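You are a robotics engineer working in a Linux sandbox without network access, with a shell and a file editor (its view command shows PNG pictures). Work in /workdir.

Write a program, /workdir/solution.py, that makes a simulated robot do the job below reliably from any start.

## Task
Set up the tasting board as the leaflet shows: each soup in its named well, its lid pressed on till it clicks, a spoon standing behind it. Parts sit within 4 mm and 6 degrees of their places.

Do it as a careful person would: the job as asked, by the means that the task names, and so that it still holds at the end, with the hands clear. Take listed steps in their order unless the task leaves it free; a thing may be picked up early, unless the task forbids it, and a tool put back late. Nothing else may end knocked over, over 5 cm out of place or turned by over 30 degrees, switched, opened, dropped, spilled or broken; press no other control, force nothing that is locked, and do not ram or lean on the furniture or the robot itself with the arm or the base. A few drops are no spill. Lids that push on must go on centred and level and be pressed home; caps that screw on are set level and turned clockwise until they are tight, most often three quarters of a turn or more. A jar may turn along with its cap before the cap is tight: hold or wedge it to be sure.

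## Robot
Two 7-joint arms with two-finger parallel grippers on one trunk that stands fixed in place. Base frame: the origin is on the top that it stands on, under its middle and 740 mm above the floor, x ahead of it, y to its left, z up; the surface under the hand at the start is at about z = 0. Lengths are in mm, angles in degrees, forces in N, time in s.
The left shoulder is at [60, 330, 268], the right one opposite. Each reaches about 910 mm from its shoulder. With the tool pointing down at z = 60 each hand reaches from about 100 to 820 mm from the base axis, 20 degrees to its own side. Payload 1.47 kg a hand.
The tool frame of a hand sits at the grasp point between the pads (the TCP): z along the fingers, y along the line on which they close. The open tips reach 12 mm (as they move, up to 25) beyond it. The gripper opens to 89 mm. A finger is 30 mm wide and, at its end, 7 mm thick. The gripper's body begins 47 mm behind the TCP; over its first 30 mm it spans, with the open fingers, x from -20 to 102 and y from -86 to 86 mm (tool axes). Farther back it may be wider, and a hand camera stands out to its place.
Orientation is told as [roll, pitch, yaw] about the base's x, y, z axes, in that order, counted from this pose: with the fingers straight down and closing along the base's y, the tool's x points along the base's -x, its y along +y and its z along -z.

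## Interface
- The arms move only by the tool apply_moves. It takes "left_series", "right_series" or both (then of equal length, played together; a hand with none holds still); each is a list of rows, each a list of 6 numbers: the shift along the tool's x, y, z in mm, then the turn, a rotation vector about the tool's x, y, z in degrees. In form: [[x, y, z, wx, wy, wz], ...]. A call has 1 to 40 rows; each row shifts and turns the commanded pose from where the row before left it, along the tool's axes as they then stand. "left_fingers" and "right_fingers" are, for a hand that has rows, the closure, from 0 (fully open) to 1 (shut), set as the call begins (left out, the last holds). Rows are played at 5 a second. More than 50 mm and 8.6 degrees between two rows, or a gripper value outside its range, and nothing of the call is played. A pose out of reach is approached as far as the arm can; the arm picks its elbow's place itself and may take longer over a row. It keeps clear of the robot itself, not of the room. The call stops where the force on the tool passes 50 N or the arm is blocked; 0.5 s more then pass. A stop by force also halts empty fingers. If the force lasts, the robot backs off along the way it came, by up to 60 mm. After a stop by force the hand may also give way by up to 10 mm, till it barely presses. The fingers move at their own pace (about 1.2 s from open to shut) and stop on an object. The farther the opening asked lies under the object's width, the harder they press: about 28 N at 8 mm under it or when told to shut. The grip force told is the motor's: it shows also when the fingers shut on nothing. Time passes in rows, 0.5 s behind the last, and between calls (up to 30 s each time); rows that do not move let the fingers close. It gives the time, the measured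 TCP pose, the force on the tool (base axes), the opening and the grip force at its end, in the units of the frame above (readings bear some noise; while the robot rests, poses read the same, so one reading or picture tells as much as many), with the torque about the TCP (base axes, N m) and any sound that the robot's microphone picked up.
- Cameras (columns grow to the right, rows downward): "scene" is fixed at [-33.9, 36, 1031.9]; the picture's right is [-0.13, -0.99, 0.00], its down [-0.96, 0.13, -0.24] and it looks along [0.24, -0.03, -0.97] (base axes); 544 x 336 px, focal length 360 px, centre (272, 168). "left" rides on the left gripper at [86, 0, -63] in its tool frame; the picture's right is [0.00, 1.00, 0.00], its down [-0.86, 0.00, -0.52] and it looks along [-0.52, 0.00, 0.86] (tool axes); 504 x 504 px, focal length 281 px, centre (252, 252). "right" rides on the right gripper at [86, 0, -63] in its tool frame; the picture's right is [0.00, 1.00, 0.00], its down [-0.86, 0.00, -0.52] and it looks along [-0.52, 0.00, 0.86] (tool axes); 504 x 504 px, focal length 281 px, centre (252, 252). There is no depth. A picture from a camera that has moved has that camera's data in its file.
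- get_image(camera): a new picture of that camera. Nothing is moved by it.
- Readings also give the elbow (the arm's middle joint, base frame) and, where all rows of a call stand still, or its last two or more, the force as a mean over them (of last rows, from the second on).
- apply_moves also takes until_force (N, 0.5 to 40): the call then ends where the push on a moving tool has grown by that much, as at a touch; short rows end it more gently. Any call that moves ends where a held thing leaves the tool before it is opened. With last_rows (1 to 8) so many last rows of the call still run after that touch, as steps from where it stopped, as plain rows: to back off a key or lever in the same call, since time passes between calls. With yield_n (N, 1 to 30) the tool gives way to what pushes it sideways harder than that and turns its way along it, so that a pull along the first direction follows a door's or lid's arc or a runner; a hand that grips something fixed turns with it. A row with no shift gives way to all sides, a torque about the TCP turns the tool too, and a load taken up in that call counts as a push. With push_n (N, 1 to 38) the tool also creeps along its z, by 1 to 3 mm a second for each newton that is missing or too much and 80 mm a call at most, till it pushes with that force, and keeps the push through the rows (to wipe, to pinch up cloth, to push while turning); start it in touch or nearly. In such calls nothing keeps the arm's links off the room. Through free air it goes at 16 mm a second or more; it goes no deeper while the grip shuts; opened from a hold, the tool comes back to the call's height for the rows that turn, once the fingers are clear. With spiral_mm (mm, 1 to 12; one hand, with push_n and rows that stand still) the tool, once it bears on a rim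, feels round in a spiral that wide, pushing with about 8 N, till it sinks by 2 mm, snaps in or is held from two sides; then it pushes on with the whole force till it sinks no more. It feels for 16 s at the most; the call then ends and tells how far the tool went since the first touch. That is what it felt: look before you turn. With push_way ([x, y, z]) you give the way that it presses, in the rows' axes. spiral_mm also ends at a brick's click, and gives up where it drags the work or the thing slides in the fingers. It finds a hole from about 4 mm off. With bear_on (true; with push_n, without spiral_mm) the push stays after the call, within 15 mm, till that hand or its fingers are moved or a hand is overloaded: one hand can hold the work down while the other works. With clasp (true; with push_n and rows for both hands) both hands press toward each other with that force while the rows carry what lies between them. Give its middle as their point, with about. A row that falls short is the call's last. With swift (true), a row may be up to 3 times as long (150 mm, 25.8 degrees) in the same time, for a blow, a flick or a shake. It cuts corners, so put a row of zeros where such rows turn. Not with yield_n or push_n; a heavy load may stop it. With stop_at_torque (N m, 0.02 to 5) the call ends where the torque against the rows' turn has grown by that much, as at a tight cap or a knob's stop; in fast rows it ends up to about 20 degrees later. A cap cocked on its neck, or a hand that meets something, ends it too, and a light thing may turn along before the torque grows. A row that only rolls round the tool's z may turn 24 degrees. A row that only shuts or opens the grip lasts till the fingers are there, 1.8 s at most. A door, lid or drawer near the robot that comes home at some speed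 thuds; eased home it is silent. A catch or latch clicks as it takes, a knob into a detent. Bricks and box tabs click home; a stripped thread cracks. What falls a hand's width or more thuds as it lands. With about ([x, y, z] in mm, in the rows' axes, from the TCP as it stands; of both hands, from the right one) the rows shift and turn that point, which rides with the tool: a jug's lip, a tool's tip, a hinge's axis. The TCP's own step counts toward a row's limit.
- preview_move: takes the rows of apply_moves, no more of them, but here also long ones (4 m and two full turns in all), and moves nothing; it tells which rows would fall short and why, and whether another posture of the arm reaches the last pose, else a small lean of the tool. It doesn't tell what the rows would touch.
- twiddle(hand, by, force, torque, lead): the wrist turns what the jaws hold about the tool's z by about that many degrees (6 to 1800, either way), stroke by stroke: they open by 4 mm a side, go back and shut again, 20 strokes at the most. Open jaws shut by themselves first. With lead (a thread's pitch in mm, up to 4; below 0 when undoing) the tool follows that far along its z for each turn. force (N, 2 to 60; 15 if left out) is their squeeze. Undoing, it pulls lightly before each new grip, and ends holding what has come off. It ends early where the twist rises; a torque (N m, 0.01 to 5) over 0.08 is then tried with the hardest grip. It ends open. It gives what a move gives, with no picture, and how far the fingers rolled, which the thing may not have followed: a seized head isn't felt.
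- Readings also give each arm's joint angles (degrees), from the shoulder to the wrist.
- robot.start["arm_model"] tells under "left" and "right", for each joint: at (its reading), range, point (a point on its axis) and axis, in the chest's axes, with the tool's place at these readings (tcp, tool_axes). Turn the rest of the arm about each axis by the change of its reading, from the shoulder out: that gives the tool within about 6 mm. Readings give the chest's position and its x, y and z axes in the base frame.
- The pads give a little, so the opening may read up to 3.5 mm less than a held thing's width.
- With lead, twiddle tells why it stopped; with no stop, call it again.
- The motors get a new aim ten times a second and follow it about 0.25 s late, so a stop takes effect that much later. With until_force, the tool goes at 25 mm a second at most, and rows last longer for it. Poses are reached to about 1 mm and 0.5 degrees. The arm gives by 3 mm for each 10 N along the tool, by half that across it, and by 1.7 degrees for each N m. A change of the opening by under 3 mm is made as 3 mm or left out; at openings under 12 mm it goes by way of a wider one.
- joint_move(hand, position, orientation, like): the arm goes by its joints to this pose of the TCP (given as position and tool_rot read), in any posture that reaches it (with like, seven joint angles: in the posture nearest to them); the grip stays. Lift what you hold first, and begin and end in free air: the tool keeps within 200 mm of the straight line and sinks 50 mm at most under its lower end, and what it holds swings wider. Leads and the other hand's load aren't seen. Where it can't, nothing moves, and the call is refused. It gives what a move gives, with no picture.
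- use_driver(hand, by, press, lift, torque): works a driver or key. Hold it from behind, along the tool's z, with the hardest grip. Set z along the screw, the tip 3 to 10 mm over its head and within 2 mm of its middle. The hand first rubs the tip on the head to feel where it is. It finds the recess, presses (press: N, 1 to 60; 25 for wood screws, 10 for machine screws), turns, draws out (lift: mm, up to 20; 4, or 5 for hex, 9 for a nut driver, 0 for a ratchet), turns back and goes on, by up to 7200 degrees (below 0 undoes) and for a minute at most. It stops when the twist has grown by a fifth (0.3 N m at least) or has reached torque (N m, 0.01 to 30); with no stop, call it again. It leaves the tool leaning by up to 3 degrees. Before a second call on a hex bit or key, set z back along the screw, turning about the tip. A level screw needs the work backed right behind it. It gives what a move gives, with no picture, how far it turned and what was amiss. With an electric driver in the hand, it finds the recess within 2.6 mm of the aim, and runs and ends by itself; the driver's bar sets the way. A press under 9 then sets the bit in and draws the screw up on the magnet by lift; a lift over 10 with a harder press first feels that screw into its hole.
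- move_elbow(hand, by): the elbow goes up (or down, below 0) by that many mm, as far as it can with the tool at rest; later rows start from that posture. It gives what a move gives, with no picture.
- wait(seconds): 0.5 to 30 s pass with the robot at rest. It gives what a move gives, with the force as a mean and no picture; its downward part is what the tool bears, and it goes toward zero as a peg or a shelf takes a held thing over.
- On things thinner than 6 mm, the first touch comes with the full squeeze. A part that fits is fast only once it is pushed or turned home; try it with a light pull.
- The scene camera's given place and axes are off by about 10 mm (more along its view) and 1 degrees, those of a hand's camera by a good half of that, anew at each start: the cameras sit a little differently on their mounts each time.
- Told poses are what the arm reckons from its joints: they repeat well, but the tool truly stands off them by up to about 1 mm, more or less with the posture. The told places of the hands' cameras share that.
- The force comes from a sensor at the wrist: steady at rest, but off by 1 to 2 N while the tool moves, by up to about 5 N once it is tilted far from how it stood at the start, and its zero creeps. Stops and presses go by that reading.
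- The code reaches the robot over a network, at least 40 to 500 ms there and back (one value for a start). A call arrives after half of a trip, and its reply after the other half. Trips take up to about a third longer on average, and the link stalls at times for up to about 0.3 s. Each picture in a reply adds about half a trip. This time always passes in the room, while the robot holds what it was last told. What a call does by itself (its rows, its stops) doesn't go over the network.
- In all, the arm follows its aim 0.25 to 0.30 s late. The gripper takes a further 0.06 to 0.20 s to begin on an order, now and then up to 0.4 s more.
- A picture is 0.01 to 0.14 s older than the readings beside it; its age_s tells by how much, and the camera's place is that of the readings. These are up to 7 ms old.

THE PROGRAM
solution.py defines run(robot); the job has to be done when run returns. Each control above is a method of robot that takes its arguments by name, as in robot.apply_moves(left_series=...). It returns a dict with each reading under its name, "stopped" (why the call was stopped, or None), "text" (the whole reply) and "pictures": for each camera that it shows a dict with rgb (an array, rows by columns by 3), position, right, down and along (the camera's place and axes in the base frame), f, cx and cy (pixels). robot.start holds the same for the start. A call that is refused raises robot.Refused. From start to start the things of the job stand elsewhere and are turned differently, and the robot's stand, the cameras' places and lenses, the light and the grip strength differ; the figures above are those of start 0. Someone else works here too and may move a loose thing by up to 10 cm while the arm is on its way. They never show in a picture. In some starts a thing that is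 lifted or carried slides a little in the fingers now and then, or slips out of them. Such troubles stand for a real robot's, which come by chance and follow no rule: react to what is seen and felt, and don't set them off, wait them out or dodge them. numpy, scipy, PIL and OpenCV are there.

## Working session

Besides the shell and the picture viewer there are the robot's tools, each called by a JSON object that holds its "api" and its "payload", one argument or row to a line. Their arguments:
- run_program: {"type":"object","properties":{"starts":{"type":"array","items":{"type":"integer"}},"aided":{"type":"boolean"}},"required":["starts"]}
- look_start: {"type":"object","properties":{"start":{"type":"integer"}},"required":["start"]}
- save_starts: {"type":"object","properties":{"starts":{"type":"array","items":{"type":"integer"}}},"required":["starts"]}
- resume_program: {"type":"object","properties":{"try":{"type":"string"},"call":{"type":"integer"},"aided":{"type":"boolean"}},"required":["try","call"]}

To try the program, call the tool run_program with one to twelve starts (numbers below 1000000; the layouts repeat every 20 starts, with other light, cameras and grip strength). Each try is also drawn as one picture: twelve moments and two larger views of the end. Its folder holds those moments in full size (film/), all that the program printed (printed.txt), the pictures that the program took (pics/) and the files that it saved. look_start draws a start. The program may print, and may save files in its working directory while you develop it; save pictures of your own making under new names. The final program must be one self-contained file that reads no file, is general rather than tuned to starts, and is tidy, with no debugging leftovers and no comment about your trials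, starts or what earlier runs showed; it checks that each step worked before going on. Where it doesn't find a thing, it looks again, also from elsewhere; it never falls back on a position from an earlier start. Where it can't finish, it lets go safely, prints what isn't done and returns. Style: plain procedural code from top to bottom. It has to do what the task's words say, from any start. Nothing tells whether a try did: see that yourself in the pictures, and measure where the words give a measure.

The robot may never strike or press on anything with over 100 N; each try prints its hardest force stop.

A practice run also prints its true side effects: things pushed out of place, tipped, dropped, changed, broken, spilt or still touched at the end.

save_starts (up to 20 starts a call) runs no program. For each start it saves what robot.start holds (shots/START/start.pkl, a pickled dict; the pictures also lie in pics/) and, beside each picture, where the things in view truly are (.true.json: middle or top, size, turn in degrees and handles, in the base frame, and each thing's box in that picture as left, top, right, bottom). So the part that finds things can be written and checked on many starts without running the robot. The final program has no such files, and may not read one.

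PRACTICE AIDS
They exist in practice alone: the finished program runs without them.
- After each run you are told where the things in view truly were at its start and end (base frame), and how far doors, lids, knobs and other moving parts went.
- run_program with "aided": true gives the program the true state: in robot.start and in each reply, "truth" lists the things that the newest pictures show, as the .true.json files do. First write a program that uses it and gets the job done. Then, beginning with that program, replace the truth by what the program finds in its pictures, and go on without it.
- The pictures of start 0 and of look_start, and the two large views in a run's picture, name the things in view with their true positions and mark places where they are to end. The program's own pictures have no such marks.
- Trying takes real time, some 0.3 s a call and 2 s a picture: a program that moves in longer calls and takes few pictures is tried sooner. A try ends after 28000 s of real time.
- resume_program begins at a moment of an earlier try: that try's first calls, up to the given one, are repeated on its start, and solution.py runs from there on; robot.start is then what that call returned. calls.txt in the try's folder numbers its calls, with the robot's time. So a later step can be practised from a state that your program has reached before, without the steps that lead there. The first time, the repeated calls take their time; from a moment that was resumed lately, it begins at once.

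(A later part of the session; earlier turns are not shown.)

```bash
cd /workdir; cat src/a_head.py src/b_motion.py
```

```text
"""Sets up the soup tasting board: cups into their wells, lids pressed on, spoons stood behind.

Lengths are in mm and angles in degrees, in the base frame. A pose is (x, y, z, pitch, yaw).
For a hand, the pitch leans the tool about the line on which its fingers close, and the yaw
counts on past half a turn, so that it also tells how far the wrist is wound.
"""
from itertools import product

import cv2
import numpy as np
from scipy.ndimage import map_coordinates
from scipy.optimize import least_squares, minimize
from scipy.spatial.transform import Rotation

SIDE = {"left": 1, "right": -1}
OTHER = {"left": "right", "right": "left"}
SHOULDER = {"left": np.array([60.0, 330, 268]), "right": np.array([60.0, -330, 268])}
LEAST_SPAN = {"left": 140, "right": 100}   # a folded arm may swing its elbow out, and on the left is a wall
TOOL_DOWN = np.diag([-1.0, 1.0, -1.0])
FULL_WIDTH = 88.8
EASY, CRAMPED, WALL = range(3)

# The board, in its own axes: x away from the label strip, y along the row of wells.
WELL_YS = (120, 40, -40, -120)
BOARD_TOP, HOLE_X = 22.6, 50.0
TABLE_HALF, TABLE_BACK = 600, 265   # the free top, counted from the board in its middle
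BLOCK_YS = (66, 22, -22, -66)
BLOCK_TOP, BLOCK_FLOOR = 22.0, 6.0
BOWL_MIDDLE = 76.0                  # along a spoon from the end of its handle
TIP_ROUNDING = np.array([1.0, 0, 1.4])   # from that end to where its rounded outline shows
CARRY_HEIGHT = 32.0                 # of a carried thing's underside: enough to clear the board
PATIENCE = 2400                     # s after which nothing more is begun
SOUP_HUES = {"tomato": 15, "corn": 51, "split pea": 75}
DARK_SOUP = "black bean"

# A tint is log(red / green), log(blue / green). Per soup: the way in which the tint of its cup
# differs from that of the wood, and by how much at least.
WOOD_TINT = (0.14, -0.2)
SOUP_TINTS = {"tomato": (1, 0, 0.08), "corn": (0, -1, 0.03), "split pea": (-0.8, -0.6, 0.05), "black bean": (-0.5, 0.87, 0.1)}

# A thing's pose is that of its marked point: a cup's rim, a lid's flange, a spoon's lower end.
# Per kind: that point's height over the thing's underside and its height where the thing belongs,
# how far the TCP stands above it in the grip, the thing's radius, and its width in the grip.
KINDS = {
    "cup": {"depth": 44.2, "to": 53.2, "above": 1.0, "radius": 26.0, "open": 70, "shut": 46, "width": 50},
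    "lid": {"depth": 7.4, "to": 56.6, "above": 25.0, "radius": 28.4, "open": 52, "shut": 28, "width": 37},
    "spoon": {"depth": 0.0, "to": 9.0, "above": 73.0, "radius": 3.0, "open": 30, "shut": 0, "width": 6},
}
# Where along its axis a fallen thing may be gripped, the best place first.
FALLEN_GRIPS = {"cup": (-2,), "lid": (-3.7,), "spoon": (42, 33, 24, 15)}

readings = {}   # the robot's latest readings
sounds = []     # what has been heard since the thing in hand was taken to its place
aim = {}        # per hand: the commanded pose and the commanded tool axes
mount = {}      # per hand: how its camera really sits (a shift and a turn in the camera's axes)
white = {}      # per hand: the colour that white has in its camera
world = {}      # what was last seen of the things on the table


def turned(pose):
    return Rotation.from_euler("yz", np.asarray(pose, float)[..., 3:5], degrees=True).as_matrix()


def placed(pose, points):
    """Points given in the axes of a thing at this pose, in the base frame."""
    return np.asarray(points, float) @ turned(pose).T + pose[:3]


def gap(a, b):
    return float(np.hypot(a[0] - b[0], a[1] - b[1]))


def at_height(pose, z):
    return np.r_[pose[:2], z, pose[3:]]


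def raised(pose, by):
    return pose + np.array([0, 0, by, 0, 0])


class Stuck(Exception):
    """A step cannot be done; the text tells why."""


# ---------------------------------------------------------------- moving the arms

def tool_axes(pose):
    return turned(pose) @ TOOL_DOWN


def bearing(hand, pose):
    out = np.asarray(pose)[..., :2] - SHOULDER[hand][:2]
    return np.degrees(np.arctan2(out[..., 1], out[..., 0]))


def winding(hand, pose):
    """How far the last joint is turned, from 0 at one end of its range to 360 at the other."""
    return SIDE[hand] * (np.asarray(pose)[..., 4] - bearing(hand, pose))


def arm_span(hand, poses):
    """About how far the wrist stands from the shoulder at these poses."""
    along = tool_axes(poses)[..., 2]
    flange = poses[..., :3] - 247 * along - SHOULDER[hand]
    depth = (flange * along).sum(axis=-1)
    return np.hypot(depth, np.sqrt((flange ** 2).sum(axis=-1) - depth ** 2) - 76)


def within_reach(hand, poses):
    """Whether the arm takes these poses neither stretched, folded nor wound to its end."""
    flange, span = poses[..., :3] - 247 * tool_axes(poses)[..., 2], arm_span(hand, poses)
    own, other = (np.linalg.norm((flange - SHOULDER[arm])[..., :2], axis=-1) for arm in (hand, OTHER[hand]))
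    clear = (other > 230) & ((own > 205) | (flange[..., 2] > 230))
    return clear & (span > LEAST_SPAN[hand]) & (span < 630) & (np.abs(winding(hand, poses) - 180) < 148)


def measured(hand):
    """The hand's pose as it reads, with the yaw wound as it was commanded, and its axes."""
    place, turn = np.array(readings[hand + "_position"]), readings[hand + "_tool_rot"]
    axes = Rotation.from_euler("xyz", turn, degrees=True).as_matrix()
    wound = aim[hand][0][4] if hand in aim else bearing(hand, place) + SIDE[hand] * (readings[hand + "_joint angles"][6] + 180)
    yaw = np.degrees(np.arctan2(-axes[0, 1], axes[1, 1]))
    pitch = np.degrees(np.arctan2(-axes[2, 0], axes[2, 2]))
    return np.r_[place, pitch, yaw + 360 * round((wound - yaw) / 360)], axes @ TOOL_DOWN


def steps_along(start, waypoints, step, turn=7.5):
    """Poses from start through the waypoints, a row apart, easing in and out of each long leg."""
    poses = []
    for end in np.array(waypoints, float):
        span = max(np.linalg.norm(end[:3] - start[:3]) / step, np.hypot(*(end[3:] - start[3:])) / turn)
        pace = np.ones(max(int(np.ceil(span)), 1))
        if span > 1.5 and 8 < step <= 50:
            pace = np.r_[0.4, pace, 0.4]
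        poses += [start + (end - start) * part for part in np.cumsum(pace) / pace.sum()]
        start = end
    return np.array(poses)


def rows_for(hand, poses):
    place, axes = aim[hand][0][:3], aim[hand][1]
    rows = []
    for pose in poses:
        new_axes = tool_axes(pose)
        turn = Rotation.from_matrix(axes.T @ new_axes).as_rotvec(degrees=True)
        rows.append(np.r_[axes.T @ (pose[:3] - place), turn].tolist())
        place, axes = pose[:3], new_axes
    return {hand + "_series": rows}


def arm_frames(hand, joints):
    """A point on each joint's axis, those axes, and the tool's place and axes, at these angles."""
    model, points, axes = readings["arm_model"][hand], [], []
    steps = Rotation.from_rotvec(model["axis"] * (joints - model["at"])[:, None], degrees=True).as_matrix()
    turn, shift = np.eye(3), np.array(readings["chest position"])
    for point, axis, step in zip(np.array(model["point"]), np.array(model["axis"]), steps):
        points.append(turn @ point + shift)
        axes.append(turn @ axis)
        turn, shift = turn @ step, shift + turn @ (point - step @ point)
    return np.array(points), np.array(axes), turn @ model["tcp"] + shift, turn @ np.transpose(model["tool_axes"])


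def strain(hand, waypoints):
    """Follows the arm through the waypoints as it goes with the least motion of its joints. Gives
    WALL if it might meet the side wall, CRAMPED if the elbow would swing far or a joint near its end."""
    joints, worst = np.array(readings[hand + "_joint angles"], float), EASY
    fold = max(joints[3] + 0.5, 177) if hand == "left" else np.inf
    for pose in steps_along(aim[hand][0], waypoints, 25):
        points, axes, place, tool = arm_frames(hand, joints)
        forearm = points[4] + axes[4] * (axes[4] @ (points[3] - points[4]))
        leftmost = max(points[3, 1] + 90 * abs(axes[3, 1]), forearm[1] + 40, *points[4:, 1])
        if leftmost > world["middle"][1] + TABLE_HALF - 70 or joints[3] > fold:
            return WALL
        if abs(axes[3, 2]) > 0.72 or joints[3] > 174 or np.abs(joints[[0, 2, 4]]).max() > 150:
            worst = CRAMPED
        error = np.r_[pose[:3] - place, 300 * Rotation.from_matrix(tool_axes(pose) @ tool.T).as_rotvec()]
        joints += np.degrees(np.linalg.lstsq(np.vstack([np.cross(axes, place - points).T, 300 * axes.T]), error, rcond=1e-3)[0])
    return worst


def can_follow(robot, hand, waypoints, allowed=CRAMPED):
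    """Whether the arm would get through the waypoints with no more than that strain."""
    if strain(hand, waypoints) > allowed:
        return False
    try:
        reply = robot.preview_move(**rows_for(hand, steps_along(aim[hand][0], waypoints, 300, 45)))
    except robot.Refused:
        return False
    return "fall short" not in reply["text"]


def move(robot, hand, waypoints, step=45, width=None, rest=0, retreat=True, **options):
    """Moves through the waypoints; returns why the arm stopped early, or None. An arm that has
    run into something goes back a little along its way."""
    poses = steps_along(aim[hand][0], waypoints, step)
    poses = np.vstack([poses] + [poses[-1:]] * rest)
    if width is not None:
        options[hand + "_fingers"] = float(np.clip(1 - width / FULL_WIDTH, 0, 1))
    for first in range(0, len(poses), 40):
        part = poses[first:first + 40]
        reply = robot.apply_moves(**rows_for(hand, part), **options)
        readings.update(reply)
        sounds.extend(line for line in reply["text"].splitlines() if line.startswith("heard"))
        stopped = reply["stopped"] or ("out of reach" if "out of reach" in reply["text"] else None)
        if not stopped:
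            aim[hand] = part[-1], tool_axes(part[-1])
            continue
        reached = np.argmin(np.linalg.norm(part[:, :3] - readings[hand + "_position"], axis=1))
        back = np.vstack([aim[hand][0], part[:reached]])[:-5:-1]
        nearest = at_height(part[reached], readings[hand + "_position"][2])
        aim[hand] = nearest, tool_axes(nearest)
        if "row's line" not in stopped:
            aim[hand] = measured(hand)
        if "leant on" in reply["text"] and retreat:
            move(robot, hand, back, retreat=False)
        return stopped
    return None


def set_fingers(robot, hand, width):
    move(robot, hand, [aim[hand][0]], width=width)
    return readings[hand + "_gripper_width"]


def rise(robot, hand, z, step=30):
    """Goes straight up to that height, if the hand is lower."""
    top = at_height(aim[hand][0], z)
    for _ in range(3):
        if aim[hand][0][2] < z - 0.5:
            move(robot, hand, [top], step)


def lower(robot, hand, pose, force, step=4):
    """Goes gently down to a pose, taking out what the arm lags sideways; tells of a touch."""
    for left, pace in ((10, 5), (0, step)):
        if aim[hand][0][2] > pose[2] + left + 0.5:
            lag = np.clip(aim[hand][0][:2] - measured(hand)[0][:2], -1.5, 1.5)
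            if move(robot, hand, [pose + np.r_[lag, left, 0, 0]], pace, until_force=force):
                return True
    return False


def way_between(start, pose, height):
    """Waypoints from start to a pose, at that height or above, over the open middle of the table."""
    first, last = (at_height(place, max(place[2], height)) for place in (start, pose))
    way = [first, last, pose]
    if gap(first, last) > 90 or abs(first[4] - last[4]) > 20:
        way[1:1] = [np.r_[np.clip(place[0], 270, world["middle"][0] + 55), place[1:]] for place in (first, last)]
    return [place for place, before in zip(way, [start] + way) if np.abs(place - before).max() > 0.01] or [pose]


def travel(robot, hand, pose, height, step=45, width=None):
    """Takes an empty hand to a pose by way of that height; returns why it didn't get there, or None."""
    park(robot, OTHER[hand])
    if strain(hand, way_between(aim[hand][0], pose, height)) == WALL:
        park(robot, hand)
    way = way_between(aim[hand][0], pose, height)
    return "no room for the elbow" if strain(hand, way) == WALL else move(robot, hand, way, step, width)


def park(robot, hand):
    """Takes the hand aside and sets the elbow up; the left one leans away from the wall."""
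    side, here = SIDE[hand], aim[hand][0]
    pose = np.array([350, side * max(side * world["middle"][1] + 400, 340), 330, 0, side * 90.0])
    if np.abs(here - pose).max() < 10:
        return
    clear = np.r_[np.clip(here[0], 270, world["middle"][0] + 55), here[1], max(here[2], 260), here[3:]]
    if np.abs(clear - here).max() > 1:
        move(robot, hand, [at_height(here, max(here[2], 190)), clear])
    lean = 25 * (hand == "left")
    joints = [-side * bearing(hand, pose) - lean, -35, 0.7 * lean, 130, 0.4 * lean, 85, winding(hand, pose) - 180]
    try:
        readings.update(robot.joint_move(hand=hand, position=pose[:3].tolist(), orientation=[0.0, 0.0, pose[4]], like=joints))
        aim[hand] = pose, tool_axes(pose)
        if readings["stopped"]:
            aim[hand] = measured(hand)
    except robot.Refused:
        move(robot, hand, [pose])
```

```bash
cd /workdir; cat src/c_vision.py
```

```text
# ---------------------------------------------------------------- outlines of the things
# An outline is a list of edge points (x, y, z), each with the level direction (dx, dy) in
# which the picture gets brighter there.

def circle(radius, count, brighter, x=0, y=0, z=0):
    """A round edge; brighter is 1 where the outside is the brighter side, else -1."""
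    angles = np.arange(count) * 2 * np.pi / count
    return [(x + radius * c, y + radius * s, z, brighter * c, brighter * s)
            for c, s in zip(np.cos(angles), np.sin(angles))]


def bead(radius, brighter):
    """An edge of a cup's rolled rim as it shows from the side of -x, but for where the pads touch."""
    return [(x, y, -0.95 * brighter * x / radius, dx, dy) for x, y, _, dx, dy in circle(radius, 32, brighter) if abs(y) < 0.95 * radius]


def oblong(x0, x1, half, pitch, z=0):
    """The edge of a bright oblong."""
    along, across = np.arange(-half + 5, half - 4, pitch), np.arange(x0 + 4, x1 - 3, pitch / 3)
    return ([(x, y, z, way, 0) for x, way in ((x0, 1), (x1, -1)) for y in along]
            + [(x, way * half, z, 0, -way) for way in (1, -1) for x in across])


def loop(wide, long, z, across=0, count=20):
    """Points round an oval and a step ahead of each; it lies level, or upright if across is 2."""
    angles = np.arange(count)[:, None] * 2 * np.pi / count + [0, 0.1]
    points = np.zeros((count, 2, 3)) + [0, 0, z]
    points[..., 1] += wide * np.sin(angles)
    points[..., across] += long * np.cos(angles)
    return points


def handle(length, pitch):
    """The end of a spoon's handle and that much of its sides."""
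    return ([point for point in circle(3, 20, -1) if point[0] < 0]
            + [(x, 3 * way, 0, 0, -way) for way in (1, -1) for x in np.arange(0, length, pitch)])


STRIP_EDGE = oblong(-58, -30, 160.2, 10, z=0.4)
HOLE_EDGES = [point for y in WELL_YS for point in circle(3.6, 10, 1, x=HOLE_X, y=y)]
WELL_EDGES = [point for y in WELL_YS for point in circle(20.7, 20, 1, y=y)]

# Each outline comes with the layer of the picture in which it shows best.
OUTLINES = {name: (layer, np.array(points, float)) for name, layer, points in (
    ("strip", "grey", STRIP_EDGE),
    ("board", "grey", STRIP_EDGE + HOLE_EDGES),
    ("bare board", "grey", STRIP_EDGE + HOLE_EDGES + WELL_EDGES),
    ("holes", "grey", HOLE_EDGES),
    ("well", "grey", circle(20.7, 32, 1)),
    ("hole", "grey", circle(3.6, 20, 1)),
    ("cup", "blue", circle(25.7, 32, -1) + circle(23.8, 32, 1)),
    ("far cup", "blue", circle(26.6, 24, -1) + circle(22.6, 24, 1)),
    ("held cup", "blue", bead(25.3, -1) + bead(23.8, 1) + [point for point in circle(18.5, 36, -1, z=-43.1) if point[0] < -4]),
    ("lid", "blue", circle(28.4, 48, -1)),
    ("held lid", "blue", circle(18.2, 32, -1, z=10.6) + [point for point in circle(28.4, 48, -1, z=-7.4) if point[0] < -8]),
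    ("block", "blue", oblong(-22, 22, 85, 8)),
    ("leaflet", "blue", [(0, y, 0, 1, 0) for y in range(-200, 201, 20)] + 3 * [(8, 214, 0, 0, -1), (8, -214, 0, 0, 1)]),
    ("tip", "orange", handle(7, 1.5)),
)}
SPOON_PARTS = np.array([np.vstack([loop(9.4, 16.3, BOWL_MIDDLE, 2) - [1.6, 0, 0], loop(6, 8.4, BOWL_MIDDLE, 2) + [1.3, 0, 0]]),
                        np.vstack([loop(2.8, 2.8, 14), loop(2.8, 2.8, 60)])])[:, :, 0]
NEARBY = [(x, y, 0) for x in (0, -4, 4) for y in (0, -4, 4)]


def hand_boxes(width):
    """The fingers, their links, the body and the camera as boxes (low, high) in tool axes."""
    half, tip = width / 2, 25 - 13 * (width / FULL_WIDTH) ** 3
    boxes = []
    for way in (1, -1):
        boxes += [np.sort([[-15, way * half, tip - 40], [15, way * (half + 12), tip]], axis=0),
                  np.sort([[-18, way * (half + 4), -47], [18, way * (half + 36), tip - 36]], axis=0)]
    return np.array(boxes + [[[-40, -half - 42, -260], [40, half + 42, -47]], [[0, -40, -110], [102, 40, -47]]])


# ---------------------------------------------------------------- seeing

def make_view(hand, picture):
    """A picture with its camera, and with a mask of what the fingers leave free."""
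    left, _, right = np.linalg.svd(np.array([picture["right"], picture["down"], picture["along"]], float).T)
    view = {"hand": hand, "told place": np.array(picture["position"], float), "told axes": left @ right,
            "f": picture["f"], "centre": np.array([picture["cx"], picture["cy"]]) - 0.5,
            "rgb": picture["rgb"].astype(np.float32)}
    view["blue"] = cv2.GaussianBlur(view["rgb"][..., 2], (0, 0), 0.6)
    view["grey"] = cv2.GaussianBlur(view["rgb"].mean(axis=2), (0, 0), 0.6)
    balanced = cv2.GaussianBlur(view["rgb"], (0, 0), 0.6) * np.float32(255 / white[hand])
    hue = cv2.cvtColor(balanced, cv2.COLOR_RGB2HSV)[..., 0]
    view["orange"] = np.clip(balanced[..., 0] - 1.7 * balanced[..., 2], 0, 80) * np.clip((14 - np.abs(hue - 25)) / 4, 0, 1)
    view["free"] = np.zeros(view["grey"].shape, np.float32)
    view["free"][4:-4, 4:-4] = 1
    pose, axes = measured(hand)
    for box in hand_boxes(readings[hand + "_gripper_width"])[:4]:
        hide(view, np.array(list(product(*box.T))) @ axes.T + pose[:3])
    return view


def hide(view, points):
    """Masks the part of the picture that a body with these corners covers."""
    cv2.fillConvexPoly(view["free"], cv2.convexHull(np.clip(project(view, points), -5000, 5000).astype(np.int32)), 0)


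def look(robot, hand):
    return make_view(hand, robot.get_image(camera=hand)["pictures"][hand])


def camera(view, fix=None):
    fix = mount[view["hand"]] if fix is None else fix
    axes = view["told axes"]
    return view["told place"] + axes @ fix[:3], axes @ Rotation.from_rotvec(fix[3:], degrees=True).as_matrix()


def project(view, points, fix=None):
    place, axes = camera(view, fix)
    local = (points - place) @ axes
    return view["centre"] + view["f"] * local[..., :2] / np.maximum(local[..., 2:], 1.0)


def values_at(image, pixels, order=1):
    return map_coordinates(image, [pixels[..., 1], pixels[..., 0]], order=order, prefilter=False)


def search(view, name, around, reach, yaws=(0,), cell=2.0, step=2.0, least=0.5):
    """Poses within reach of a point where the picture fits an outline, the best first."""
    layer, outline = OUTLINES[name]
    margin, size = int((np.hypot(*outline[:, :2].T).max() + step) / cell) + 2, int(reach / cell)
    ticks = np.arange(-size - margin, size + margin + 1) * cell
    grid = np.stack(np.meshgrid(ticks, ticks, [0], indexing="ij"), axis=-1)[:, :, 0] + around[:3]
    pixels = project(view, grid).astype(np.float32)
    top = np.log(cv2.remap(view[layer], pixels, None, cv2.INTER_LINEAR) + 10)
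    top[cv2.remap(view["free"], pixels, None, cv2.INTER_NEAREST) == 0] = np.nan
    scores = np.zeros((len(yaws), 2 * size + 1, 2 * size + 1), np.float32)
    for score, yaw in zip(scores, yaws):
        turn = turned([0, 0, 0, 0, yaw])[:2, :2]
        for point in outline:
            sides = [np.rint(turn @ (point[:2] + way * step * point[3:5]) / cell).astype(int) + margin for way in (1, -1)]
            bright, dark = (top[row:row + 2 * size + 1, column:column + 2 * size + 1] for row, column in sides)
            score += np.nan_to_num(np.tanh((bright - dark) / 0.15)) / len(outline)
    best = scores.max(axis=0)
    spread = int(20 / cell) * 2 + 1
    peaks = np.argwhere((best >= least) & (best == cv2.dilate(best, np.ones((spread, spread)))))
    peaks = sorted(map(tuple, peaks), key=lambda peak: -best[peak])[:10]
    return [(np.r_[grid[row + margin, column + margin], 0, yaws[scores[:, row, column].argmax()]], best[row, column])
            for row, column in peaks]


def match_edges(view, name, pose, reach):
    """For each point of the outline at this pose: the edge nearby in the picture, if any."""
    layer, outline = OUTLINES[name]
    points, ways = outline[:, :3], np.c_[outline[:, 3:], np.zeros(len(outline))]
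    pixels, beside, ahead = (project(view, placed(pose, points + shift)) for shift in (0, np.cross(ways, [0, 0, 0.1]), 0.1 * ways))
    normals = (beside - pixels)[:, ::-1] * [1, -1]
    normals *= np.sign((normals * (ahead - pixels)).sum(axis=1, keepdims=True)) / (np.linalg.norm(normals, axis=1, keepdims=True) + 1e-9)
    ticks = np.arange(-reach - 0.75, reach + 0.76, 0.25)
    profiles = values_at(view[layer], pixels[:, None] + ticks[:, None] * normals[:, None], order=3)
    slopes = profiles[:, 4:] - profiles[:, :-4]
    peak = np.clip(slopes.argmax(axis=1), 1, slopes.shape[1] - 2)
    before, at, after = (slopes[np.arange(len(peak)), peak + k] for k in (-1, 0, 1))
    offsets = ticks[2:-2][peak] + 0.125 * np.clip((before - after) / (before - 2 * at + after - 1e-9), -2, 2)
    visible = values_at(view["free"], pixels, order=0) > 0
    found = visible & (at > 1 + 0.02 * profiles.mean(axis=1)) & (np.abs(offsets) < reach)
    return points[found], (pixels + offsets[:, None] * normals)[found], normals[found], visible.sum()


def misfit(view, match, pose, fix=None):
    points, pixels, normals, _ = match
    return ((project(view, placed(pose, points), fix) - pixels) * normals).sum(axis=1)


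def fit(view, name, pose, slack, reaches=(5, 3, 2)):
    """Draws an outline onto the edges in the picture; slack tells how far each part of the
    pose may be off. Returns the pose and the share of the visible outline that bears it out."""
    first, slack = np.array(pose, float), np.array(slack, float)
    change = np.zeros(5)
    for reach in reaches:
        match = match_edges(view, name, first + change * slack, reach)
        if len(match[0]) < 8 or match[3] < 0.3 * len(OUTLINES[name][1]):
            return first, 0.0

        def errors(trial):
            off = misfit(view, match, first + trial * slack) / (0.2 * reach)
            return np.r_[np.sign(off) * np.sqrt(np.log1p(off ** 2)), trial]

        change = least_squares(errors, change, max_nfev=20).x
    pose = first + change * slack
    return pose, (np.abs(misfit(view, match, pose)) < 1.0).sum() / match[3]


def best_fit(view, name, pose, shifts, slack, reaches=(5, 3, 2)):
    """The best of the fits that begin at these shifts from the pose."""
    return max((fit(view, name, pose + np.r_[shift, 0, 0], slack, reaches) for shift in shifts), key=lambda result: result[1])


def colour_at(view, points):
    pixels = project(view, np.array(points, float))
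    pixels = pixels[values_at(view["free"], pixels, order=0) > 0]
    if len(pixels) < 0.5 * len(points):
        return None
    return np.median([values_at(view["rgb"][..., band], pixels) for band in range(3)], axis=1)


def soup_of(view, colour, backdrop):
    """Which soup has this colour. Glare only adds white, so the white part is left out; shade
    makes a colour dark, but not dull."""
    light, around = (np.array([colour, backdrop]) / white[view["hand"]]) ** 2.2
    tint = light - light.min()
    if tint.max() < min(0.27 * around.max(), 0.65 * light.max()):
        return DARK_SOUP
    hue = cv2.cvtColor(np.float32([[tint ** (1 / 2.2)]]), cv2.COLOR_RGB2HSV)[0, 0, 0]
    return min(SOUP_HUES, key=lambda soup: abs((hue - SOUP_HUES[soup] + 180) % 360 - 180))


def soup_in(view, cup):
    colour = colour_at(view, placed(cup, np.array(circle(6, 8, 1, z=-8) + circle(11, 8, 1, z=-8))[:, :3]))
    return None if colour is None else soup_of(view, colour, np.median(view["rgb"][view["free"] > 0], axis=0))


def spoon_in(view, hole):
    """Whether a spoon's handle rises from the hole."""
    points = np.array(list(product((-2, 0, 2), (-2, 0, 2), range(4, 16, 2)))) + hole[:3]
    return values_at(view["orange"], project(view, points)).mean() > 2.5


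def find_board(view, around, reach, name="board"):
    """The board's pose, from its white label strip and its holes; None if it isn't in view."""
    around, yaws = np.r_[around[:2], BOARD_TOP], np.arange(-30, 31, 2.0)
    rough = "strip" if name == "board" else name
    for pose, _ in search(view, rough, around, reach, yaws, cell=3, step=4, least=0.25)[:2]:
        pose, share = fit(view, name, pose, (9, 9, 8, 0, 3), (12, 8, 5, 3, 2))
        if share > 0.7:
            return pose
    return None


def calibrate(hand, matches, board):
    """Works out how the camera sits, from views of the board with the wrist turned several ways."""
    def errors(values):
        fix, board, shifts = values[:6], np.r_[values[6:8], BOARD_TOP, 0, values[8]], values[9:].reshape(-1, 3)
        offs = [misfit(view, match, board + np.r_[shift, 0, 0], fix) / 0.3 for (view, match), shift in zip(matches, shifts)]
        offs = np.concatenate(offs)
        return np.r_[np.sign(offs) * np.sqrt(2 * np.sqrt(1 + offs ** 2) - 2), fix * [0.2, 0.2, 0.12, 2, 2, 2], 4 * shifts.ravel()]

    first = np.r_[mount[hand], board[[0, 1, 4]], np.zeros(3 * len(matches))]
    values = least_squares(errors, first, max_nfev=40).x
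    mount[hand] = values[:6]
    return np.r_[values[6:8], BOARD_TOP, 0, values[8]]


def on_board(x, y, z):
    board = world["board"]
    return np.r_[placed(board, [x, y, 0])[:2], z, 0, board[4]]


def in_block(y):
    block = world["block"]
    return np.r_[placed(block, [0, y, 0])[:2], BLOCK_FLOOR, 0, block[4]]


def over_board(poses, margin=0):
    local = np.abs((poses[..., :3] - world["board"][:3]) @ turned(world["board"]))
    return (local[..., 0] < 63 + margin) & (local[..., 1] < 165 + margin)


def loose(pose):
    """Whether a place lies on the free top: not on the board, nor among the stock behind."""
    middle = world["middle"]
    return not over_board(pose) and 0 < pose[0] < middle[0] + TABLE_BACK and abs(pose[1] - middle[1]) < TABLE_HALF


def find_block(view, around, reach):
    fits = [fit(view, "block", pose, (4, 4, 0, 0, 3))
            for pose, _ in search(view, "block", np.r_[around[:2], BLOCK_TOP], reach, np.arange(-90, 90, 5.0), 3, 5, least=0.7)[:3]]
    fits = [(share, pose) for pose, share in fits if share > 0.8 and loose(pose)]
    return max(fits, key=lambda pair: pair[0])[1] if fits else None


def notice(view, around, reach):
    """Notes the loose cups and lids that the view shows within reach of a point."""
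    for pose, _ in search(view, "far cup", np.r_[around[:2], KINDS["cup"]["depth"]], reach, cell=1, least=0.65):
        soup = soup_in(view, pose)
        if soup and loose(pose):
            world["cups"] = {name: cup for name, cup in world["cups"].items() if gap(cup, pose) > 25} | {soup: pose}
    for pose, _ in search(view, "lid", np.r_[around[:2], KINDS["lid"]["depth"]], reach, step=4, least=0.7):
        pose, share = fit(view, "lid", pose, (4, 4, 0, 0, 0))
        colour = colour_at(view, placed(pose, np.array(circle(24, 16, 1))[:, :3]))
        pale = colour is not None and np.ptp(np.log(colour / white[view["hand"]])) < 0.25
        if share > 0.85 and pale and loose(pose):
            world["lids"] = [lid for lid in world["lids"] if gap(lid, pose) > 35] + [pose]


def stance_of(view, y):
    """From right above the spoon behind the well at y, by fitting its silhouette: its hole's pose at
    the height of the bowl, and the spoon's lean (x, y) and twist in degrees. None if it isn't there."""
    lid, share = best_fit(view, "lid", on_board(0, y, KINDS["lid"]["to"]), 2 * np.array(NEARBY), (3, 3, 2, 0, 0))
    hole = raised(target_of("spoon", y), BOWL_MIDDLE)
    if share > 0.6:
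        hole[:2] = placed(lid, [HOLE_X, 0, 0])[:2]
    ticks = np.arange(-24, 24, 0.25)
    grid = np.stack(np.meshgrid(ticks, ticks, [0]), axis=-1)[:, :, 0]
    pixels, eye = project(view, placed(hole, grid)), (camera(view)[0] - hole[:3]) @ turned(hole)
    blot = grid[values_at(view["orange"], pixels) > 30]
    if len(blot) < 300:
        return None
    warm = values_at(view["rgb"] @ ([255, 0, -255] / white[view["hand"]]), pixels, order=3)
    warm = np.clip((warm - np.percentile(warm, 30, axis=0) - 36) / 20, -1, 1)

    def mismatch(stance):
        axes = turned([0, 0, 0, 0, stance[2]]).T + np.outer([0, 0, 1], np.radians([*stance[:2], 0]))
        points = SPOON_PARTS @ axes + [*stance[3:], -BOWL_MIDDLE] - eye
        mask = np.zeros(warm.shape, np.uint8)
        for part in (eye - points * eye[2] / points[..., 2:])[..., :2]:
            cv2.fillConvexPoly(mask, cv2.convexHull(np.int32((part + 24) * 64 + 0.5)), 255, cv2.LINE_AA, 4)
        return stance[3:] @ stance[3:] - (mask * warm).sum() / (255 * 16)

    starts = np.array([[np.r_[0.87 * blot.mean(axis=0)[:2], twist + half, 0, 0] for half in (0, 180)] for twist in range(0, 180, 10)])
    steps = np.vstack([np.zeros(5), np.diag([1.5, 1.5, 8, 1, 1])])
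    fits = [minimize(mismatch, start, method="Nelder-Mead", options={"initial_simplex": start + steps, "xatol": 0.05, "fatol": 0.05})
            for start in min(starts, key=lambda pair: sum(map(mismatch, pair)))]
    stance = min(fits, key=lambda result: result.fun).x
    return hole, stance[:2], (stance[2] + 180) % 360 - 180
```

```bash
cd /workdir; cat src/d_plan.py src/c_stray.py src/z_dev.py
```

```text
# ---------------------------------------------------------------- choosing grips and ways

def fixtures():
    """The robot's stands, the side wall and the stock at the back, as upright posts (x, y, radius, height)."""
    middle = world["middle"]
    posts = [(*shoulder[:2], 55, 500) for shoulder in SHOULDER.values()] + [(15, 0, 55, 500)]
    posts += [(x, middle[1] + TABLE_HALF + 100, 100, 500) for x in range(0, 800, 50)]
    return posts + [(middle[0] + TABLE_BACK + 50, middle[1] + y, 50, 120) for y in range(-TABLE_HALF, TABLE_HALF, 40)]


def obstacles():
    """All that stands on the table, as such posts."""
    posts = fixtures()
    posts += [(*placed(world["leaflet"], [x, y, 0])[:2], 12, 1.75 * x + 10)
              for x in range(10, 170, 20) for y in range(-200, 201, 20)]
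    posts += [(*on_board(x, y, 0)[:2], 18, BOARD_TOP) for x in (-47, 47) for y in range(-150, 151, 25)]
    posts += [(*cup[:2], 26, cup[2] + 1) for cup in world["cups"].values()]
    posts += [(*lid[:2], 28, lid[2] + 7) for lid in world["lids"]]
    for kind, y in world["done"]:
        posts.append((*target_of(kind, y)[:2], *{"cup": (26, 54), "lid": (28, 63), "spoon": (9, 100)}[kind]))
    if world["block"] is not None:
        posts += [(*in_block(y)[:2], 26, BLOCK_TOP) for y in BLOCK_YS] + [(*in_block(y)[:2], 9, 97) for y in world["spoons"]]
    return np.array(posts, float)


def target_of(kind, y):
    return on_board(HOLE_X if kind == "spoon" else 0, y, KINDS[kind]["to"])


def hand_points(width, back):
    """Points all over the hand, up to that far behind the TCP, in tool axes."""
    points = np.vstack([list(product(*(np.linspace(low, high, int((high - low) / 28) + 2) for low, high in box.T)))
                        for box in hand_boxes(width)])
    return points[points[:, 2] > -back]


def with_hand(poses, points):
    return np.einsum("nij,pj->npi", tool_axes(poses), points) + poses[:, None, :3]


def tightness(poses, width, spot=None):
    """A cost for how near the hand at each pose comes to all but the thing at the spot."""
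    points, posts = with_hand(poses, hand_points(width, 200)), obstacles()
    if spot is not None:
        distances = np.hypot(*(posts[:, :2] - spot[:2]).T)
        posts = posts[(distances > 12) & (distances < 300)]
    least = np.full(len(poses), 30.0)
    for x, y, radius, height in posts:
        beside, over = np.hypot(points[..., 0] - x, points[..., 1] - y) - radius, points[..., 2] - height
        least = np.minimum(least, np.maximum(beside, over).min(axis=1))
    return 0.1 * (30 - least) ** 2


def folding(hand, poses):
    """A cost for how tightly the arm folds on its way down to each pose."""
    span = np.minimum(arm_span(hand, poses), arm_span(hand, raised(poses, 55)))
    return 2 * np.maximum(165 - span, 0) if hand == "left" else 0.5 * np.maximum(150 - span, 0)


def mistrust(poses):
    """A cost for poses like those in which a grip has failed."""
    return sum(25 * (np.abs(poses - missed) < [20, 20, 20, 3, 14]).all(axis=1) for missed in world["missed"])


def grip_poses(kind, spot, pitch, yaws):
    """Poses of the hand with a thing at that spot between its fingers."""
    poses = np.array([[*spot[:2], spot[2] + KINDS[kind]["above"], pitch, yaw] for yaw in yaws])
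    if kind == "lid":
        poses[:, 2] += 14 * abs(np.sin(np.radians(pitch))) - 24 * (1 - np.cos(np.radians(pitch)))
        poses[:, :3] -= 14 * tool_axes(poses)[..., 2] * [1, 1, 0]
    return poses


def ranked_grips(kind, spots, target):
    """Ways to take one of the things at these spots to the target, the best first: the hand, the
    spot, and the hand's poses at both ends. Upright is best; near a shoulder the hand has to lean."""
    grips, usual = [], "left" if kind == "cup" else "right"
    pitches = {"cup": (0, -8, -16, -24, -32, 12), "lid": (0, -6, -12, -18), "spoon": (0, 10, 20, -10)}[kind]
    turns = np.arange(-360, 361, 180.0) + 90 if kind == "spoon" else np.arange(-360, 361, 15.0)
    for pitch, hand, spot in product(pitches, SIDE, spots):
        picks, puts = (grip_poses(kind, end, pitch, turns + (kind == "spoon") * end[4]) for end in (spot, target))
        picks = picks[within_reach(hand, picks) & within_reach(hand, raised(picks, 70))]
        puts = puts[within_reach(hand, puts) & within_reach(hand, raised(puts, 60))
                    & (within_reach(hand, puts * [1, 1, 1, 0, 1]) | (kind != "lid"))]
        if not len(picks) or not len(puts):
            continue
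        pick_costs, put_costs = (tightness(poses, KINDS[kind]["open"], end) + 0.02 * np.abs(winding(hand, poses) - 140)
                                 for poses, end in ((picks, spot), (puts, target)))
        pick_costs += folding(hand, picks) + mistrust(picks)
        swing = puts[None, :, 4] - picks[:, None, 4]
        costs = abs(pitch) + 20 * (hand != usual) + pick_costs[:, None] + put_costs + 0.03 * np.abs(swing)
        if kind == "spoon":
            costs[np.cos(np.radians(swing - target[4] + spot[4])) < 0] = np.inf
        grips += [(row.min(), hand, spot, pick, puts[row.argmin()]) for pick, row in zip(picks, costs) if row.min() < np.inf]
    return [grip[1:] for grip in sorted(grips, key=lambda grip: grip[0])]


def choose_grip(robot, kind, spots, target):
    """The best grip that the arm can really get to and carry through."""
    grips = ranked_grips(kind, spots, target)
    for count, allowed in ((8, EASY), (40, EASY), (100, CRAMPED)):
        for hand, spot, pick, put in grips[:count]:
            park(robot, OTHER[hand])
            way = way_between(aim[hand][0], raised(pick, 55), 150) + [pick] + way_between(pick, put, 120)
            if can_follow(robot, hand, way, allowed):
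                return hand, spot, pick, put
        for hand in SIDE:
            park(robot, hand)
    raise Stuck(f"no hand can take the {kind} to its place")


def low_ways(hand, kind, held, end):
    """Ways for the held thing to the end pose, the best first. They keep it low and over bare
    table, where a fall does least harm, and pass over other things only if need be."""
    start, size, posts = aim[hand][0], KINDS[kind], obstacles()
    underside = held + [0, 0, -size["depth"]] @ tool_axes(end)
    points = np.vstack([underside, hand_points(size["width"], 50)])
    margins = np.r_[size["radius"] + 10, np.full(len(points) - 1, 13)]
    low, high = np.minimum(start, end)[:2] - 100, np.maximum(start, end)[:2] + 101
    posts = posts[(posts[:, 3] < 200) & (posts[:, :2] > low - 140).all(axis=1) & (posts[:, :2] < high + 140).all(axis=1)]
    ways = []
    for via in product(np.arange(low[0], high[0], 45), np.arange(low[1], high[1], 45)):
        first, second = gap(start, via), gap(via, end)
        corners = np.array([start, np.r_[via, 0, start[3:] + (end - start)[3:] * first / (first + second)], end])
        marks = np.linspace(0, first + second, int(max((first + second) / 16, abs(end[4] - start[4]) / 7)) + 2)
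        poses = np.array([np.interp(marks, [0, first, first + second], part) for part in corners.T]).T * [1, 1, 0, 1, 1]
        spread = with_hand(poses, points)
        near = np.hypot(spread[..., :1] - posts[:, 0], spread[..., 1:2] - posts[:, 1]) < posts[:, 2] + margins[:, None]
        floor = CARRY_HEIGHT - spread[:, 0, 2]
        needs = np.clip(np.where(near, posts[:, 3] + 9 - spread[..., 2:], 0).max(axis=(1, 2)), floor, floor + 100)
        poses[:, 2] = (needs - 1.5 * np.maximum(np.abs(marks - marks[:, None]) - 20, 0)).max(axis=1)
        if within_reach(hand, poses[2:-2]).all():
            risk = 1 + (poses[:, 2] - floor) / 10 + 3 * over_board(spread[:, 0], 30)
            ways.append((risk.mean() * (first + second), np.vstack([poses, end])))
    return [way for _, way in sorted(ways, key=lambda way: way[0])]


def roomiest(robot, hand, poses, costs, width, spot=None):
    """Of these poses, the one that the arm can come down to with most room at least cost, or None."""
    usable = np.flatnonzero(within_reach(hand, poses) & within_reach(hand, raised(poses, 60)))
    costs = costs + folding(hand, poses) + mistrust(poses)
    usable = usable[np.argsort(costs[usable])[:200]]
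    usable = usable[np.argsort(costs[usable] + tightness(poses[usable], width, spot))]
    for count, allowed in ((10, EASY), (40, CRAMPED)):
        for pose in poses[usable[:count]]:
            if can_follow(robot, hand, way_between(aim[hand][0], pose, 170), allowed):
                return pose
    return None


def free_places(hand, pitch):
    """Poses at that pitch with the hand down on the bare table in front, and what each costs."""
    spots = np.array([(x, world["middle"][1] + y, 0, pitch, 0) for x in range(170, 460, 35) for y in range(-420, 421, 40)], float)
    spots[:, 2] -= with_hand(spots[:1], hand_points(0, 200))[..., 2].min()
    posts = obstacles()
    room = (np.linalg.norm(spots[:, None, :2] - posts[:, :2], axis=2) - posts[:, 2]).min(axis=1) * ~over_board(spots)
    best = np.argsort(-room)[:max(10, (room > 60).sum())]
    poses = np.array([np.r_[spot[:4], bearing(hand, spot) + SIDE[hand] * turn] for spot in spots[best] for turn in range(60, 301, 30)])
    way, out = (np.linalg.norm(poses[:, :2] - place[:2], axis=1) for place in (aim[hand][0], SHOULDER[hand]))
    costs = 0.05 * way + 0.3 * np.maximum(300 - out, 0) + 0.05 * np.abs(winding(hand, poses) - 180)
    return poses, costs + np.repeat(np.maximum(100 - room[best], 0), 9)


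def nearer_hand(spot):
    return "left" if spot[1] > 0 else "right"


def fallen_grips(kind, thing, target):
    """Ways to take a fallen thing across its axis, the best first: the hand, its pose, the pitch
    at which it would then hold the thing upright, and whether it could go straight on to the target.
    Near the ground the pads take the thing with a corner."""
    grips, width = [], 2 * KINDS[kind]["radius"]
    turns = np.array([(0, 0, 0, pitch, thing[4] + turn) for pitch in range(-30, 71, 10) for turn in range(-540, 541, 10)])
    turns = turns[np.abs(tool_axes(turns)[..., 1] @ turned(thing)[:, 2]) < (0.1 if kind == "spoon" else 0.27)]
    axes = tool_axes(turns)
    up = turned(thing)[:, 2] @ axes
    upright = np.degrees(np.arctan2(up[:, 0], -up[:, 2]))
    corner = np.einsum("nij,nj->ni", axes, np.outer(np.sign(turns[:, 3]), [-15, 0, 0]) + [0, 0, 15])
    points = np.vstack([hand_points(width, 200), hand_points(width + 16, 200)])
    for rank, along in enumerate(FALLEN_GRIPS[kind]):
        poses = np.c_[placed(thing, [0, 0, along]) - (points[:, 2].max() - 15) * axes[..., 2], turns[:, 3:]]
        part = clearance(with_hand(poses, points[points[:, 2] > 0]), 1).min(axis=1) / corner[:, 2]
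        poses[:, :3] -= np.clip(part, 0.3, 0.85 if kind == "spoon" else 0.6)[:, None] * corner
        costs = 0.5 * tightness(poses, width + 16, thing) + 0.2 * np.abs(poses[:, 3]) + 60 * np.abs(up[:, 1]) + 5 * rank
        costs += 20 * np.clip(-1.5 - clearance(with_hand(poses, points), 1).min(axis=1), 0, 10) + mistrust(poses)
        if kind != "spoon":
            costs += 0.2 * np.abs(upright) + 2 * np.abs(upright - np.clip(upright, -30, 70))
        for hand in SIDE:
            usable = within_reach(hand, poses) & within_reach(hand, raised(poses, 90))
            extra = 0.03 * np.abs(winding(hand, poses) - 180) + 0.02 * gap(thing, SHOULDER[hand]) + folding(hand, poses)
            direct = (kind == "spoon" and rank == 0 and hand == nearer_hand(target)) & (np.abs(upright) < 33)
            grips += [(costs[n] + extra[n] - 60 * direct[n], hand, poses[n], upright[n], direct[n]) for n in np.flatnonzero(usable)]
    return [grip[1:] for grip in sorted(grips, key=lambda grip: grip[0])]


# ---------------------------------------------------------------- finding a thing that has fallen

# Per kind: the height of its middle over its marked point, its edges, and points inside it.
SHAPES = {
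    "cup": (-18, np.vstack([loop(24.8, 24.8, 0, count=36), loop(18, 18, -44, count=12)]),
            np.vstack([loop(17, 17, -10, count=6), loop(12, 12, -34, count=6)])[:, 0]),
    "lid": (0, np.vstack([loop(28.4, 28.4, 0), loop(28.4, 28.4, -7.4), loop(18.2, 18.2, 10.6, count=14)]),
            np.vstack([loop(25, 25, -3, count=10), loop(12, 12, 8, count=3), loop(0, 0, -3, count=1)])[:, 0]),
    "spoon": (45, np.vstack([loop(9.5, 15, BOWL_MIDDLE, 2), [[(0, y, z), (0, y, z + 1)] for y in (-3, 3) for z in range(3, 60, 5)]]),
              np.vstack([loop(6, 11, BOWL_MIDDLE, 2, 6)[:, 0], [(0, 0, z) for z in (2, 4, 20, 40, 55)]])),
}


def evidence(view, kind, soup):
    """Three layers: the edges in the picture with their direction (as twice its angle, in two
    parts), and how much the colour is like that of the thing."""
    light = np.log(cv2.GaussianBlur(view["rgb"], (0, 0), 0.7) / np.float32(white[view["hand"]]) + 0.03)
    down, right = np.gradient(light, axis=(0, 1))
    slopes = right + 1j * down
    edges = (slopes ** 2).sum(axis=2) / ((np.abs(slopes) ** 2).sum(axis=2) + 0.004)
    tint = light[..., ::2] - light[..., 1:2]
    if kind == "cup":
        wood = np.median(np.vstack([tint[np.linalg.norm(tint - WOOD_TINT, axis=2) < 0.12], WOOD_TINT]), axis=0)
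        *way, least = SOUP_TINTS[soup]
        like = np.clip(((tint - wood) @ way - least) / 0.06, 0, 1) * np.clip((-0.4 - light[..., 1]) / 0.2, soup != DARK_SOUP, 1)
    elif kind == "lid":
        like = np.clip(2.5 - np.linalg.norm(tint - [-0.02, 0.03], axis=2) / 0.08, 0, 1) * np.clip((light[..., 1] + 1.1) / 0.2, 0, 1)
    else:
        like = np.clip(view["orange"] / 40, 0, 1)
    return np.dstack([edges.real, edges.imag, like]).astype(np.float32) * view["free"][..., None]


def clearance(points, margin):
    """How high these points are over the table, the board or what sits in its wells, all taken
    to be wider by the margin."""
    local = (points - world["board"][:3]) @ turned(world["board"])
    ground = BOARD_TOP * over_board(points, margin)
    for y in WELL_YS:
        off = np.hypot(local[..., 0], local[..., 1] - y)
        ground[off < 20.7 - margin] = 9
        for kind, top in (("cup", 53), ("lid", 63)):
            if (kind, y) in world["done"]:
                ground[off < KINDS[kind]["radius"] + margin] = top
    return points[..., 2] - ground


def support(views, layers, kind, poses):
    """How well the pictures bear out the thing's edges and colour, with its middle at these poses."""
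    middle, edges, inside = SHAPES[kind]
    points = (np.vstack([edges[:, 0], edges[:, 1], inside]) - [0, 0, middle]) @ turned(poses).transpose(0, 2, 1) + poses[:, None, :3]
    count, length, scores = len(edges), np.linalg.norm(edges[:, 1] - edges[:, 0], axis=1), []
    for view, layer in zip(views, layers):
        pixels = project(view, points).astype(np.float32)
        values = cv2.remap(layer, pixels, None, cv2.INTER_LINEAR)
        scale = np.linalg.norm(poses[:, :3] - view["told place"], axis=1, keepdims=True) / view["f"] / length
        along = (pixels[:, count:2 * count] - pixels[:, :count]) @ [1, 1j] * scale + 1e-6
        fits = -((values[:, :count, :2] @ [1, -1j]) * along ** 2).real / np.maximum(np.abs(along), np.abs(along) ** 2)
        scores.append((0.3 + fits.mean(axis=1)) * values[:, 2 * count:, 2].mean(axis=1))
    lowest = clearance(points, -5).min(axis=1)
    return np.mean(scores, axis=0) - np.clip(0.03 * (np.abs(lowest - 2) - 5), 0, 0.3)


def settle(views, layers, kind, middle):
    """The pose with its middle near that point that fits the pictures best, and how well it does.
    Poses are tried at random, and the best of them are varied less and less."""
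    rng, best = np.random.default_rng(0), np.tile(np.r_[middle, 0, 0, 0], (400, 1))
    for spread, keep in ((7, 200), (4, 100), (3, 60), (2, 40), (1.5, 20), (1, 10), (0.6, 10), (0.3, 1)):
        trials = np.repeat(best, 20, axis=0)
        trials += rng.normal(size=trials.shape) * spread * np.repeat([1, 0.025 if kind == "spoon" else 0.05], 3)
        trials[:, 3:] /= np.linalg.norm(trials[:, 3:], axis=1, keepdims=True)
        poses = np.c_[trials[:, :3], np.degrees(np.arccos(trials[:, 5])), np.degrees(np.arctan2(trials[:, 4], trials[:, 3]))]
        scores = support(views, [cv2.GaussianBlur(layer, (0, 0), 0.7 + 0.5 * spread) for layer in layers], kind, poses)
        best = trials[np.argsort(-scores)[:keep]]
    return poses[scores.argmax()], scores.max()


def locate(views, kind, soup, around, reach, others):
    """The middle and turn of a thing that may lie any way round within reach of a point, apart
    from the middles of the others, and how well the pictures bear that out."""
    layers, ticks = [evidence(view, kind, soup) for view in views], np.arange(-reach, reach + 1, 4)
    middles = np.array(list(product(around[0] + ticks, around[1] + ticks, range(3, 45 if kind == "spoon" else 66, 4))))
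    likeness = np.mean([values_at(cv2.GaussianBlur(layer[..., 2], (0, 0), 3 if kind == "spoon" else 12), project(view, middles))
                        for view, layer in zip(views, layers)], axis=0)
    likeness[(np.abs(clearance(middles, -5) - 18) > 20) | ((middles - world["leaflet"][:3]) @ turned(world["leaflet"])[:, 0] > 10)] = 0
    if world["block"] is not None:
        likeness[np.abs((middles - world["block"][:3]) @ turned(world["block"]) / [22, 85, 99]).max(axis=1) < 1] = 0
    for x, y, radius, _ in fixtures():
        likeness[np.hypot(middles[:, 0] - x, middles[:, 1] - y) < radius + 20] = 0
    apart = 40 if kind == "cup" else 20
    for other in others:
        likeness[np.linalg.norm(middles - other, axis=1) < apart + 8] = 0
    found = [(None, 0)]
    for _ in range(6 if reach > 50 else 2):
        middle = middles[likeness.argmax()]
        likeness[np.linalg.norm(middles - middle, axis=1) < 30] = 0
        pose, score = settle(views, layers, kind, middle)
        free = all(gap(pose, post) > post[2] + 15 for post in fixtures())
        if free and all(np.linalg.norm(pose[:3] - other) > apart for other in others):
            found.append((pose, score))
    note("located", *max(found, key=lambda pair: pair[1]))
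    return max(found, key=lambda pair: pair[1])




# ---- development wrapper
import pickle, time, traceback
np.set_printoptions(precision=1, suppress=True, linewidth=200)
LOG = open('log.txt', 'w')
DEV = {'n': 0, 'pic': 0, 'el': -999, 'truth': []}
def note(*a):
    print('   #', *[round(float(x), 2) if isinstance(x, (float, np.floating)) else x for x in a], file=LOG, flush=True)
def _near(r, h):
    p = readings[h + '_position']
    T = [t for t in r.get('truth') or [] if gap(t['centre'], p) < 30 and 'board' not in t['name'] and 'block' not in t['name']]
    return ' | '.join(f"{t['name'].split()[0] if 'soup' in t['name'] else t['name'].split()[1]} d{(np.array(t['centre']) - p).round(1).tolist()} z{t['foot_top_z']} yaw{t['yaw']} tilt{t['tilt']}" for t in T)
def _tilt(y):
    return ['T%d Y%d' % (t['tilt'], t['yaw'] + 90) + str((np.array(t['centre'][:2]) - [b['centre'][:2] for b in DEV['truth'] if b['name'] == 'tasting board'][0] - [50, y]).tolist()) for t in DEV['truth'] if t['name'] == 'tasting spoon' and gap(t['centre'], target_of('spoon', y)) < 20]
def _true(kind, p):
    T = [t for t in DEV['truth'] if {'cup': 'soup', 'lid': 'lid', 'spoon': 'tasting spoon'}[kind] in t['name']]
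    return [(np.array(t['centre']) - p[:3], t['tilt']) for t in sorted(T, key=lambda t: gap(t['centre'], p))[:1]]
def _load(robot):
    import json
    cfg = min(json.load(open('/workdir/tmp/resume.json')), key=lambda c: abs(c['t'] - robot.start['t']))
    DEV['cfg'] = cfg; note(cfg, robot.start['t'])
    d = pickle.load(open(cfg['pkl'], 'rb')); world.update(d['world']); world.setdefault('faults', {}); mount.update(d['mount']); white.update(d['white'])
    readings.update(pickle.load(open('/workdir/shots/0/start.pkl', 'rb'))); readings.update(robot.start)
    for hand in SIDE: aim[hand] = measured(hand)
class Proxy:
    def __init__(s, robot): s.r = robot; s.start = robot.start; s.Refused = robot.Refused
    def __getattr__(s, name):
        def call(**k):
            if DEV['n'] > 900: raise SystemError('too many calls')
            r = getattr(s.r, name)(**k); DEV['n'] += 1
            h = k.get('hand') or k.get('camera') or ('left' if 'left_series' in k else 'right')
            if name == 'get_image':
                DEV['pic'] += 1; DEV['truth'] = r.get('truth') or []
                pickle.dump({'pic': r['pictures'][h], 'r': {a: b for a, b in readings.items() if a not in ('pictures', 'arm_model', 'truth')}, 'truth': r.get('truth'), 'mount': dict(mount), 'white': dict(white), 'world': world, 'tag': DEV.get('tag')}, open(f"{h[0]}{DEV['n']:03d}.pkl", 'wb'))
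                print(DEV['n'], h[0], 'PIC', _near(r, h), file=LOG, flush=True)
            elif name == 'preview_move':
                if 'fall short' in r['text']: print(DEV['n'], h[0], 'PREVIEW', r['text'][:150], file=LOG, flush=True)
            elif h + '_position' in r:
                DEV['el'] = max(DEV['el'], r['left_elbow'][1] - world['middle'][1])
                extra = [l[:170] for l in r['text'].split('\n') if not l.startswith(('left_', 'right_', 'chest', 't:', 'left joints', 'right joints', 'stops so', 'head'))]
                extra = ['TOUCH' if 'as much as was asked' in l else l for l in extra]
                print(DEV['n'], h[0], name[:5], {a: (round(b, 2) if isinstance(b, float) else b) for a, b in k.items() if 'series' not in a and a not in ('hand', 'position', 'orientation', 'like')} or '', r[h + '_position'], r[h + '_tool_rot'], 'F', r[h + '_ft_force'], 'w', r[h + '_gripper_width'], 'q', [round(a) for a in r[h + '_joint angles']], 't', r['t'], extra or '', file=LOG, flush=True)
            return r
        return call
def _trace(name, tag=False):
    f = globals()[name]
    def g(*a, **k):
        args = [x for x in a if isinstance(x, (str, int))]
        if tag: DEV['tag'] = (name, *args); print('==', name, *args, file=LOG, flush=True)
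        t0 = time.process_time(); r = f(*a, **k)
        if not tag: note(name, *args, '->', r, 'cpu', time.process_time() - t0)
        return r
    globals()[name] = g
for _n in ('serve', 'survey', 'meet_board', 'leave_cup', 'press_lid', 'set_spoon', 'fetch', 'deliver', 'straighten', 'put_aside', 'hunt', 'lift_fallen'): _trace(_n, True)
for _n in ('choose_grip', 'sight'): _trace(_n)
_run = run
def run(robot):
    try: _run(Proxy(robot))
    except Exception: traceback.print_exc(file=LOG); print(traceback.format_exc()[-400:])
    note('mount', mount, 'elbow-by', DEV['el'], world)
    print('elbow', round(DEV['el']), 'done', len(world['done']), world['faults'])
```

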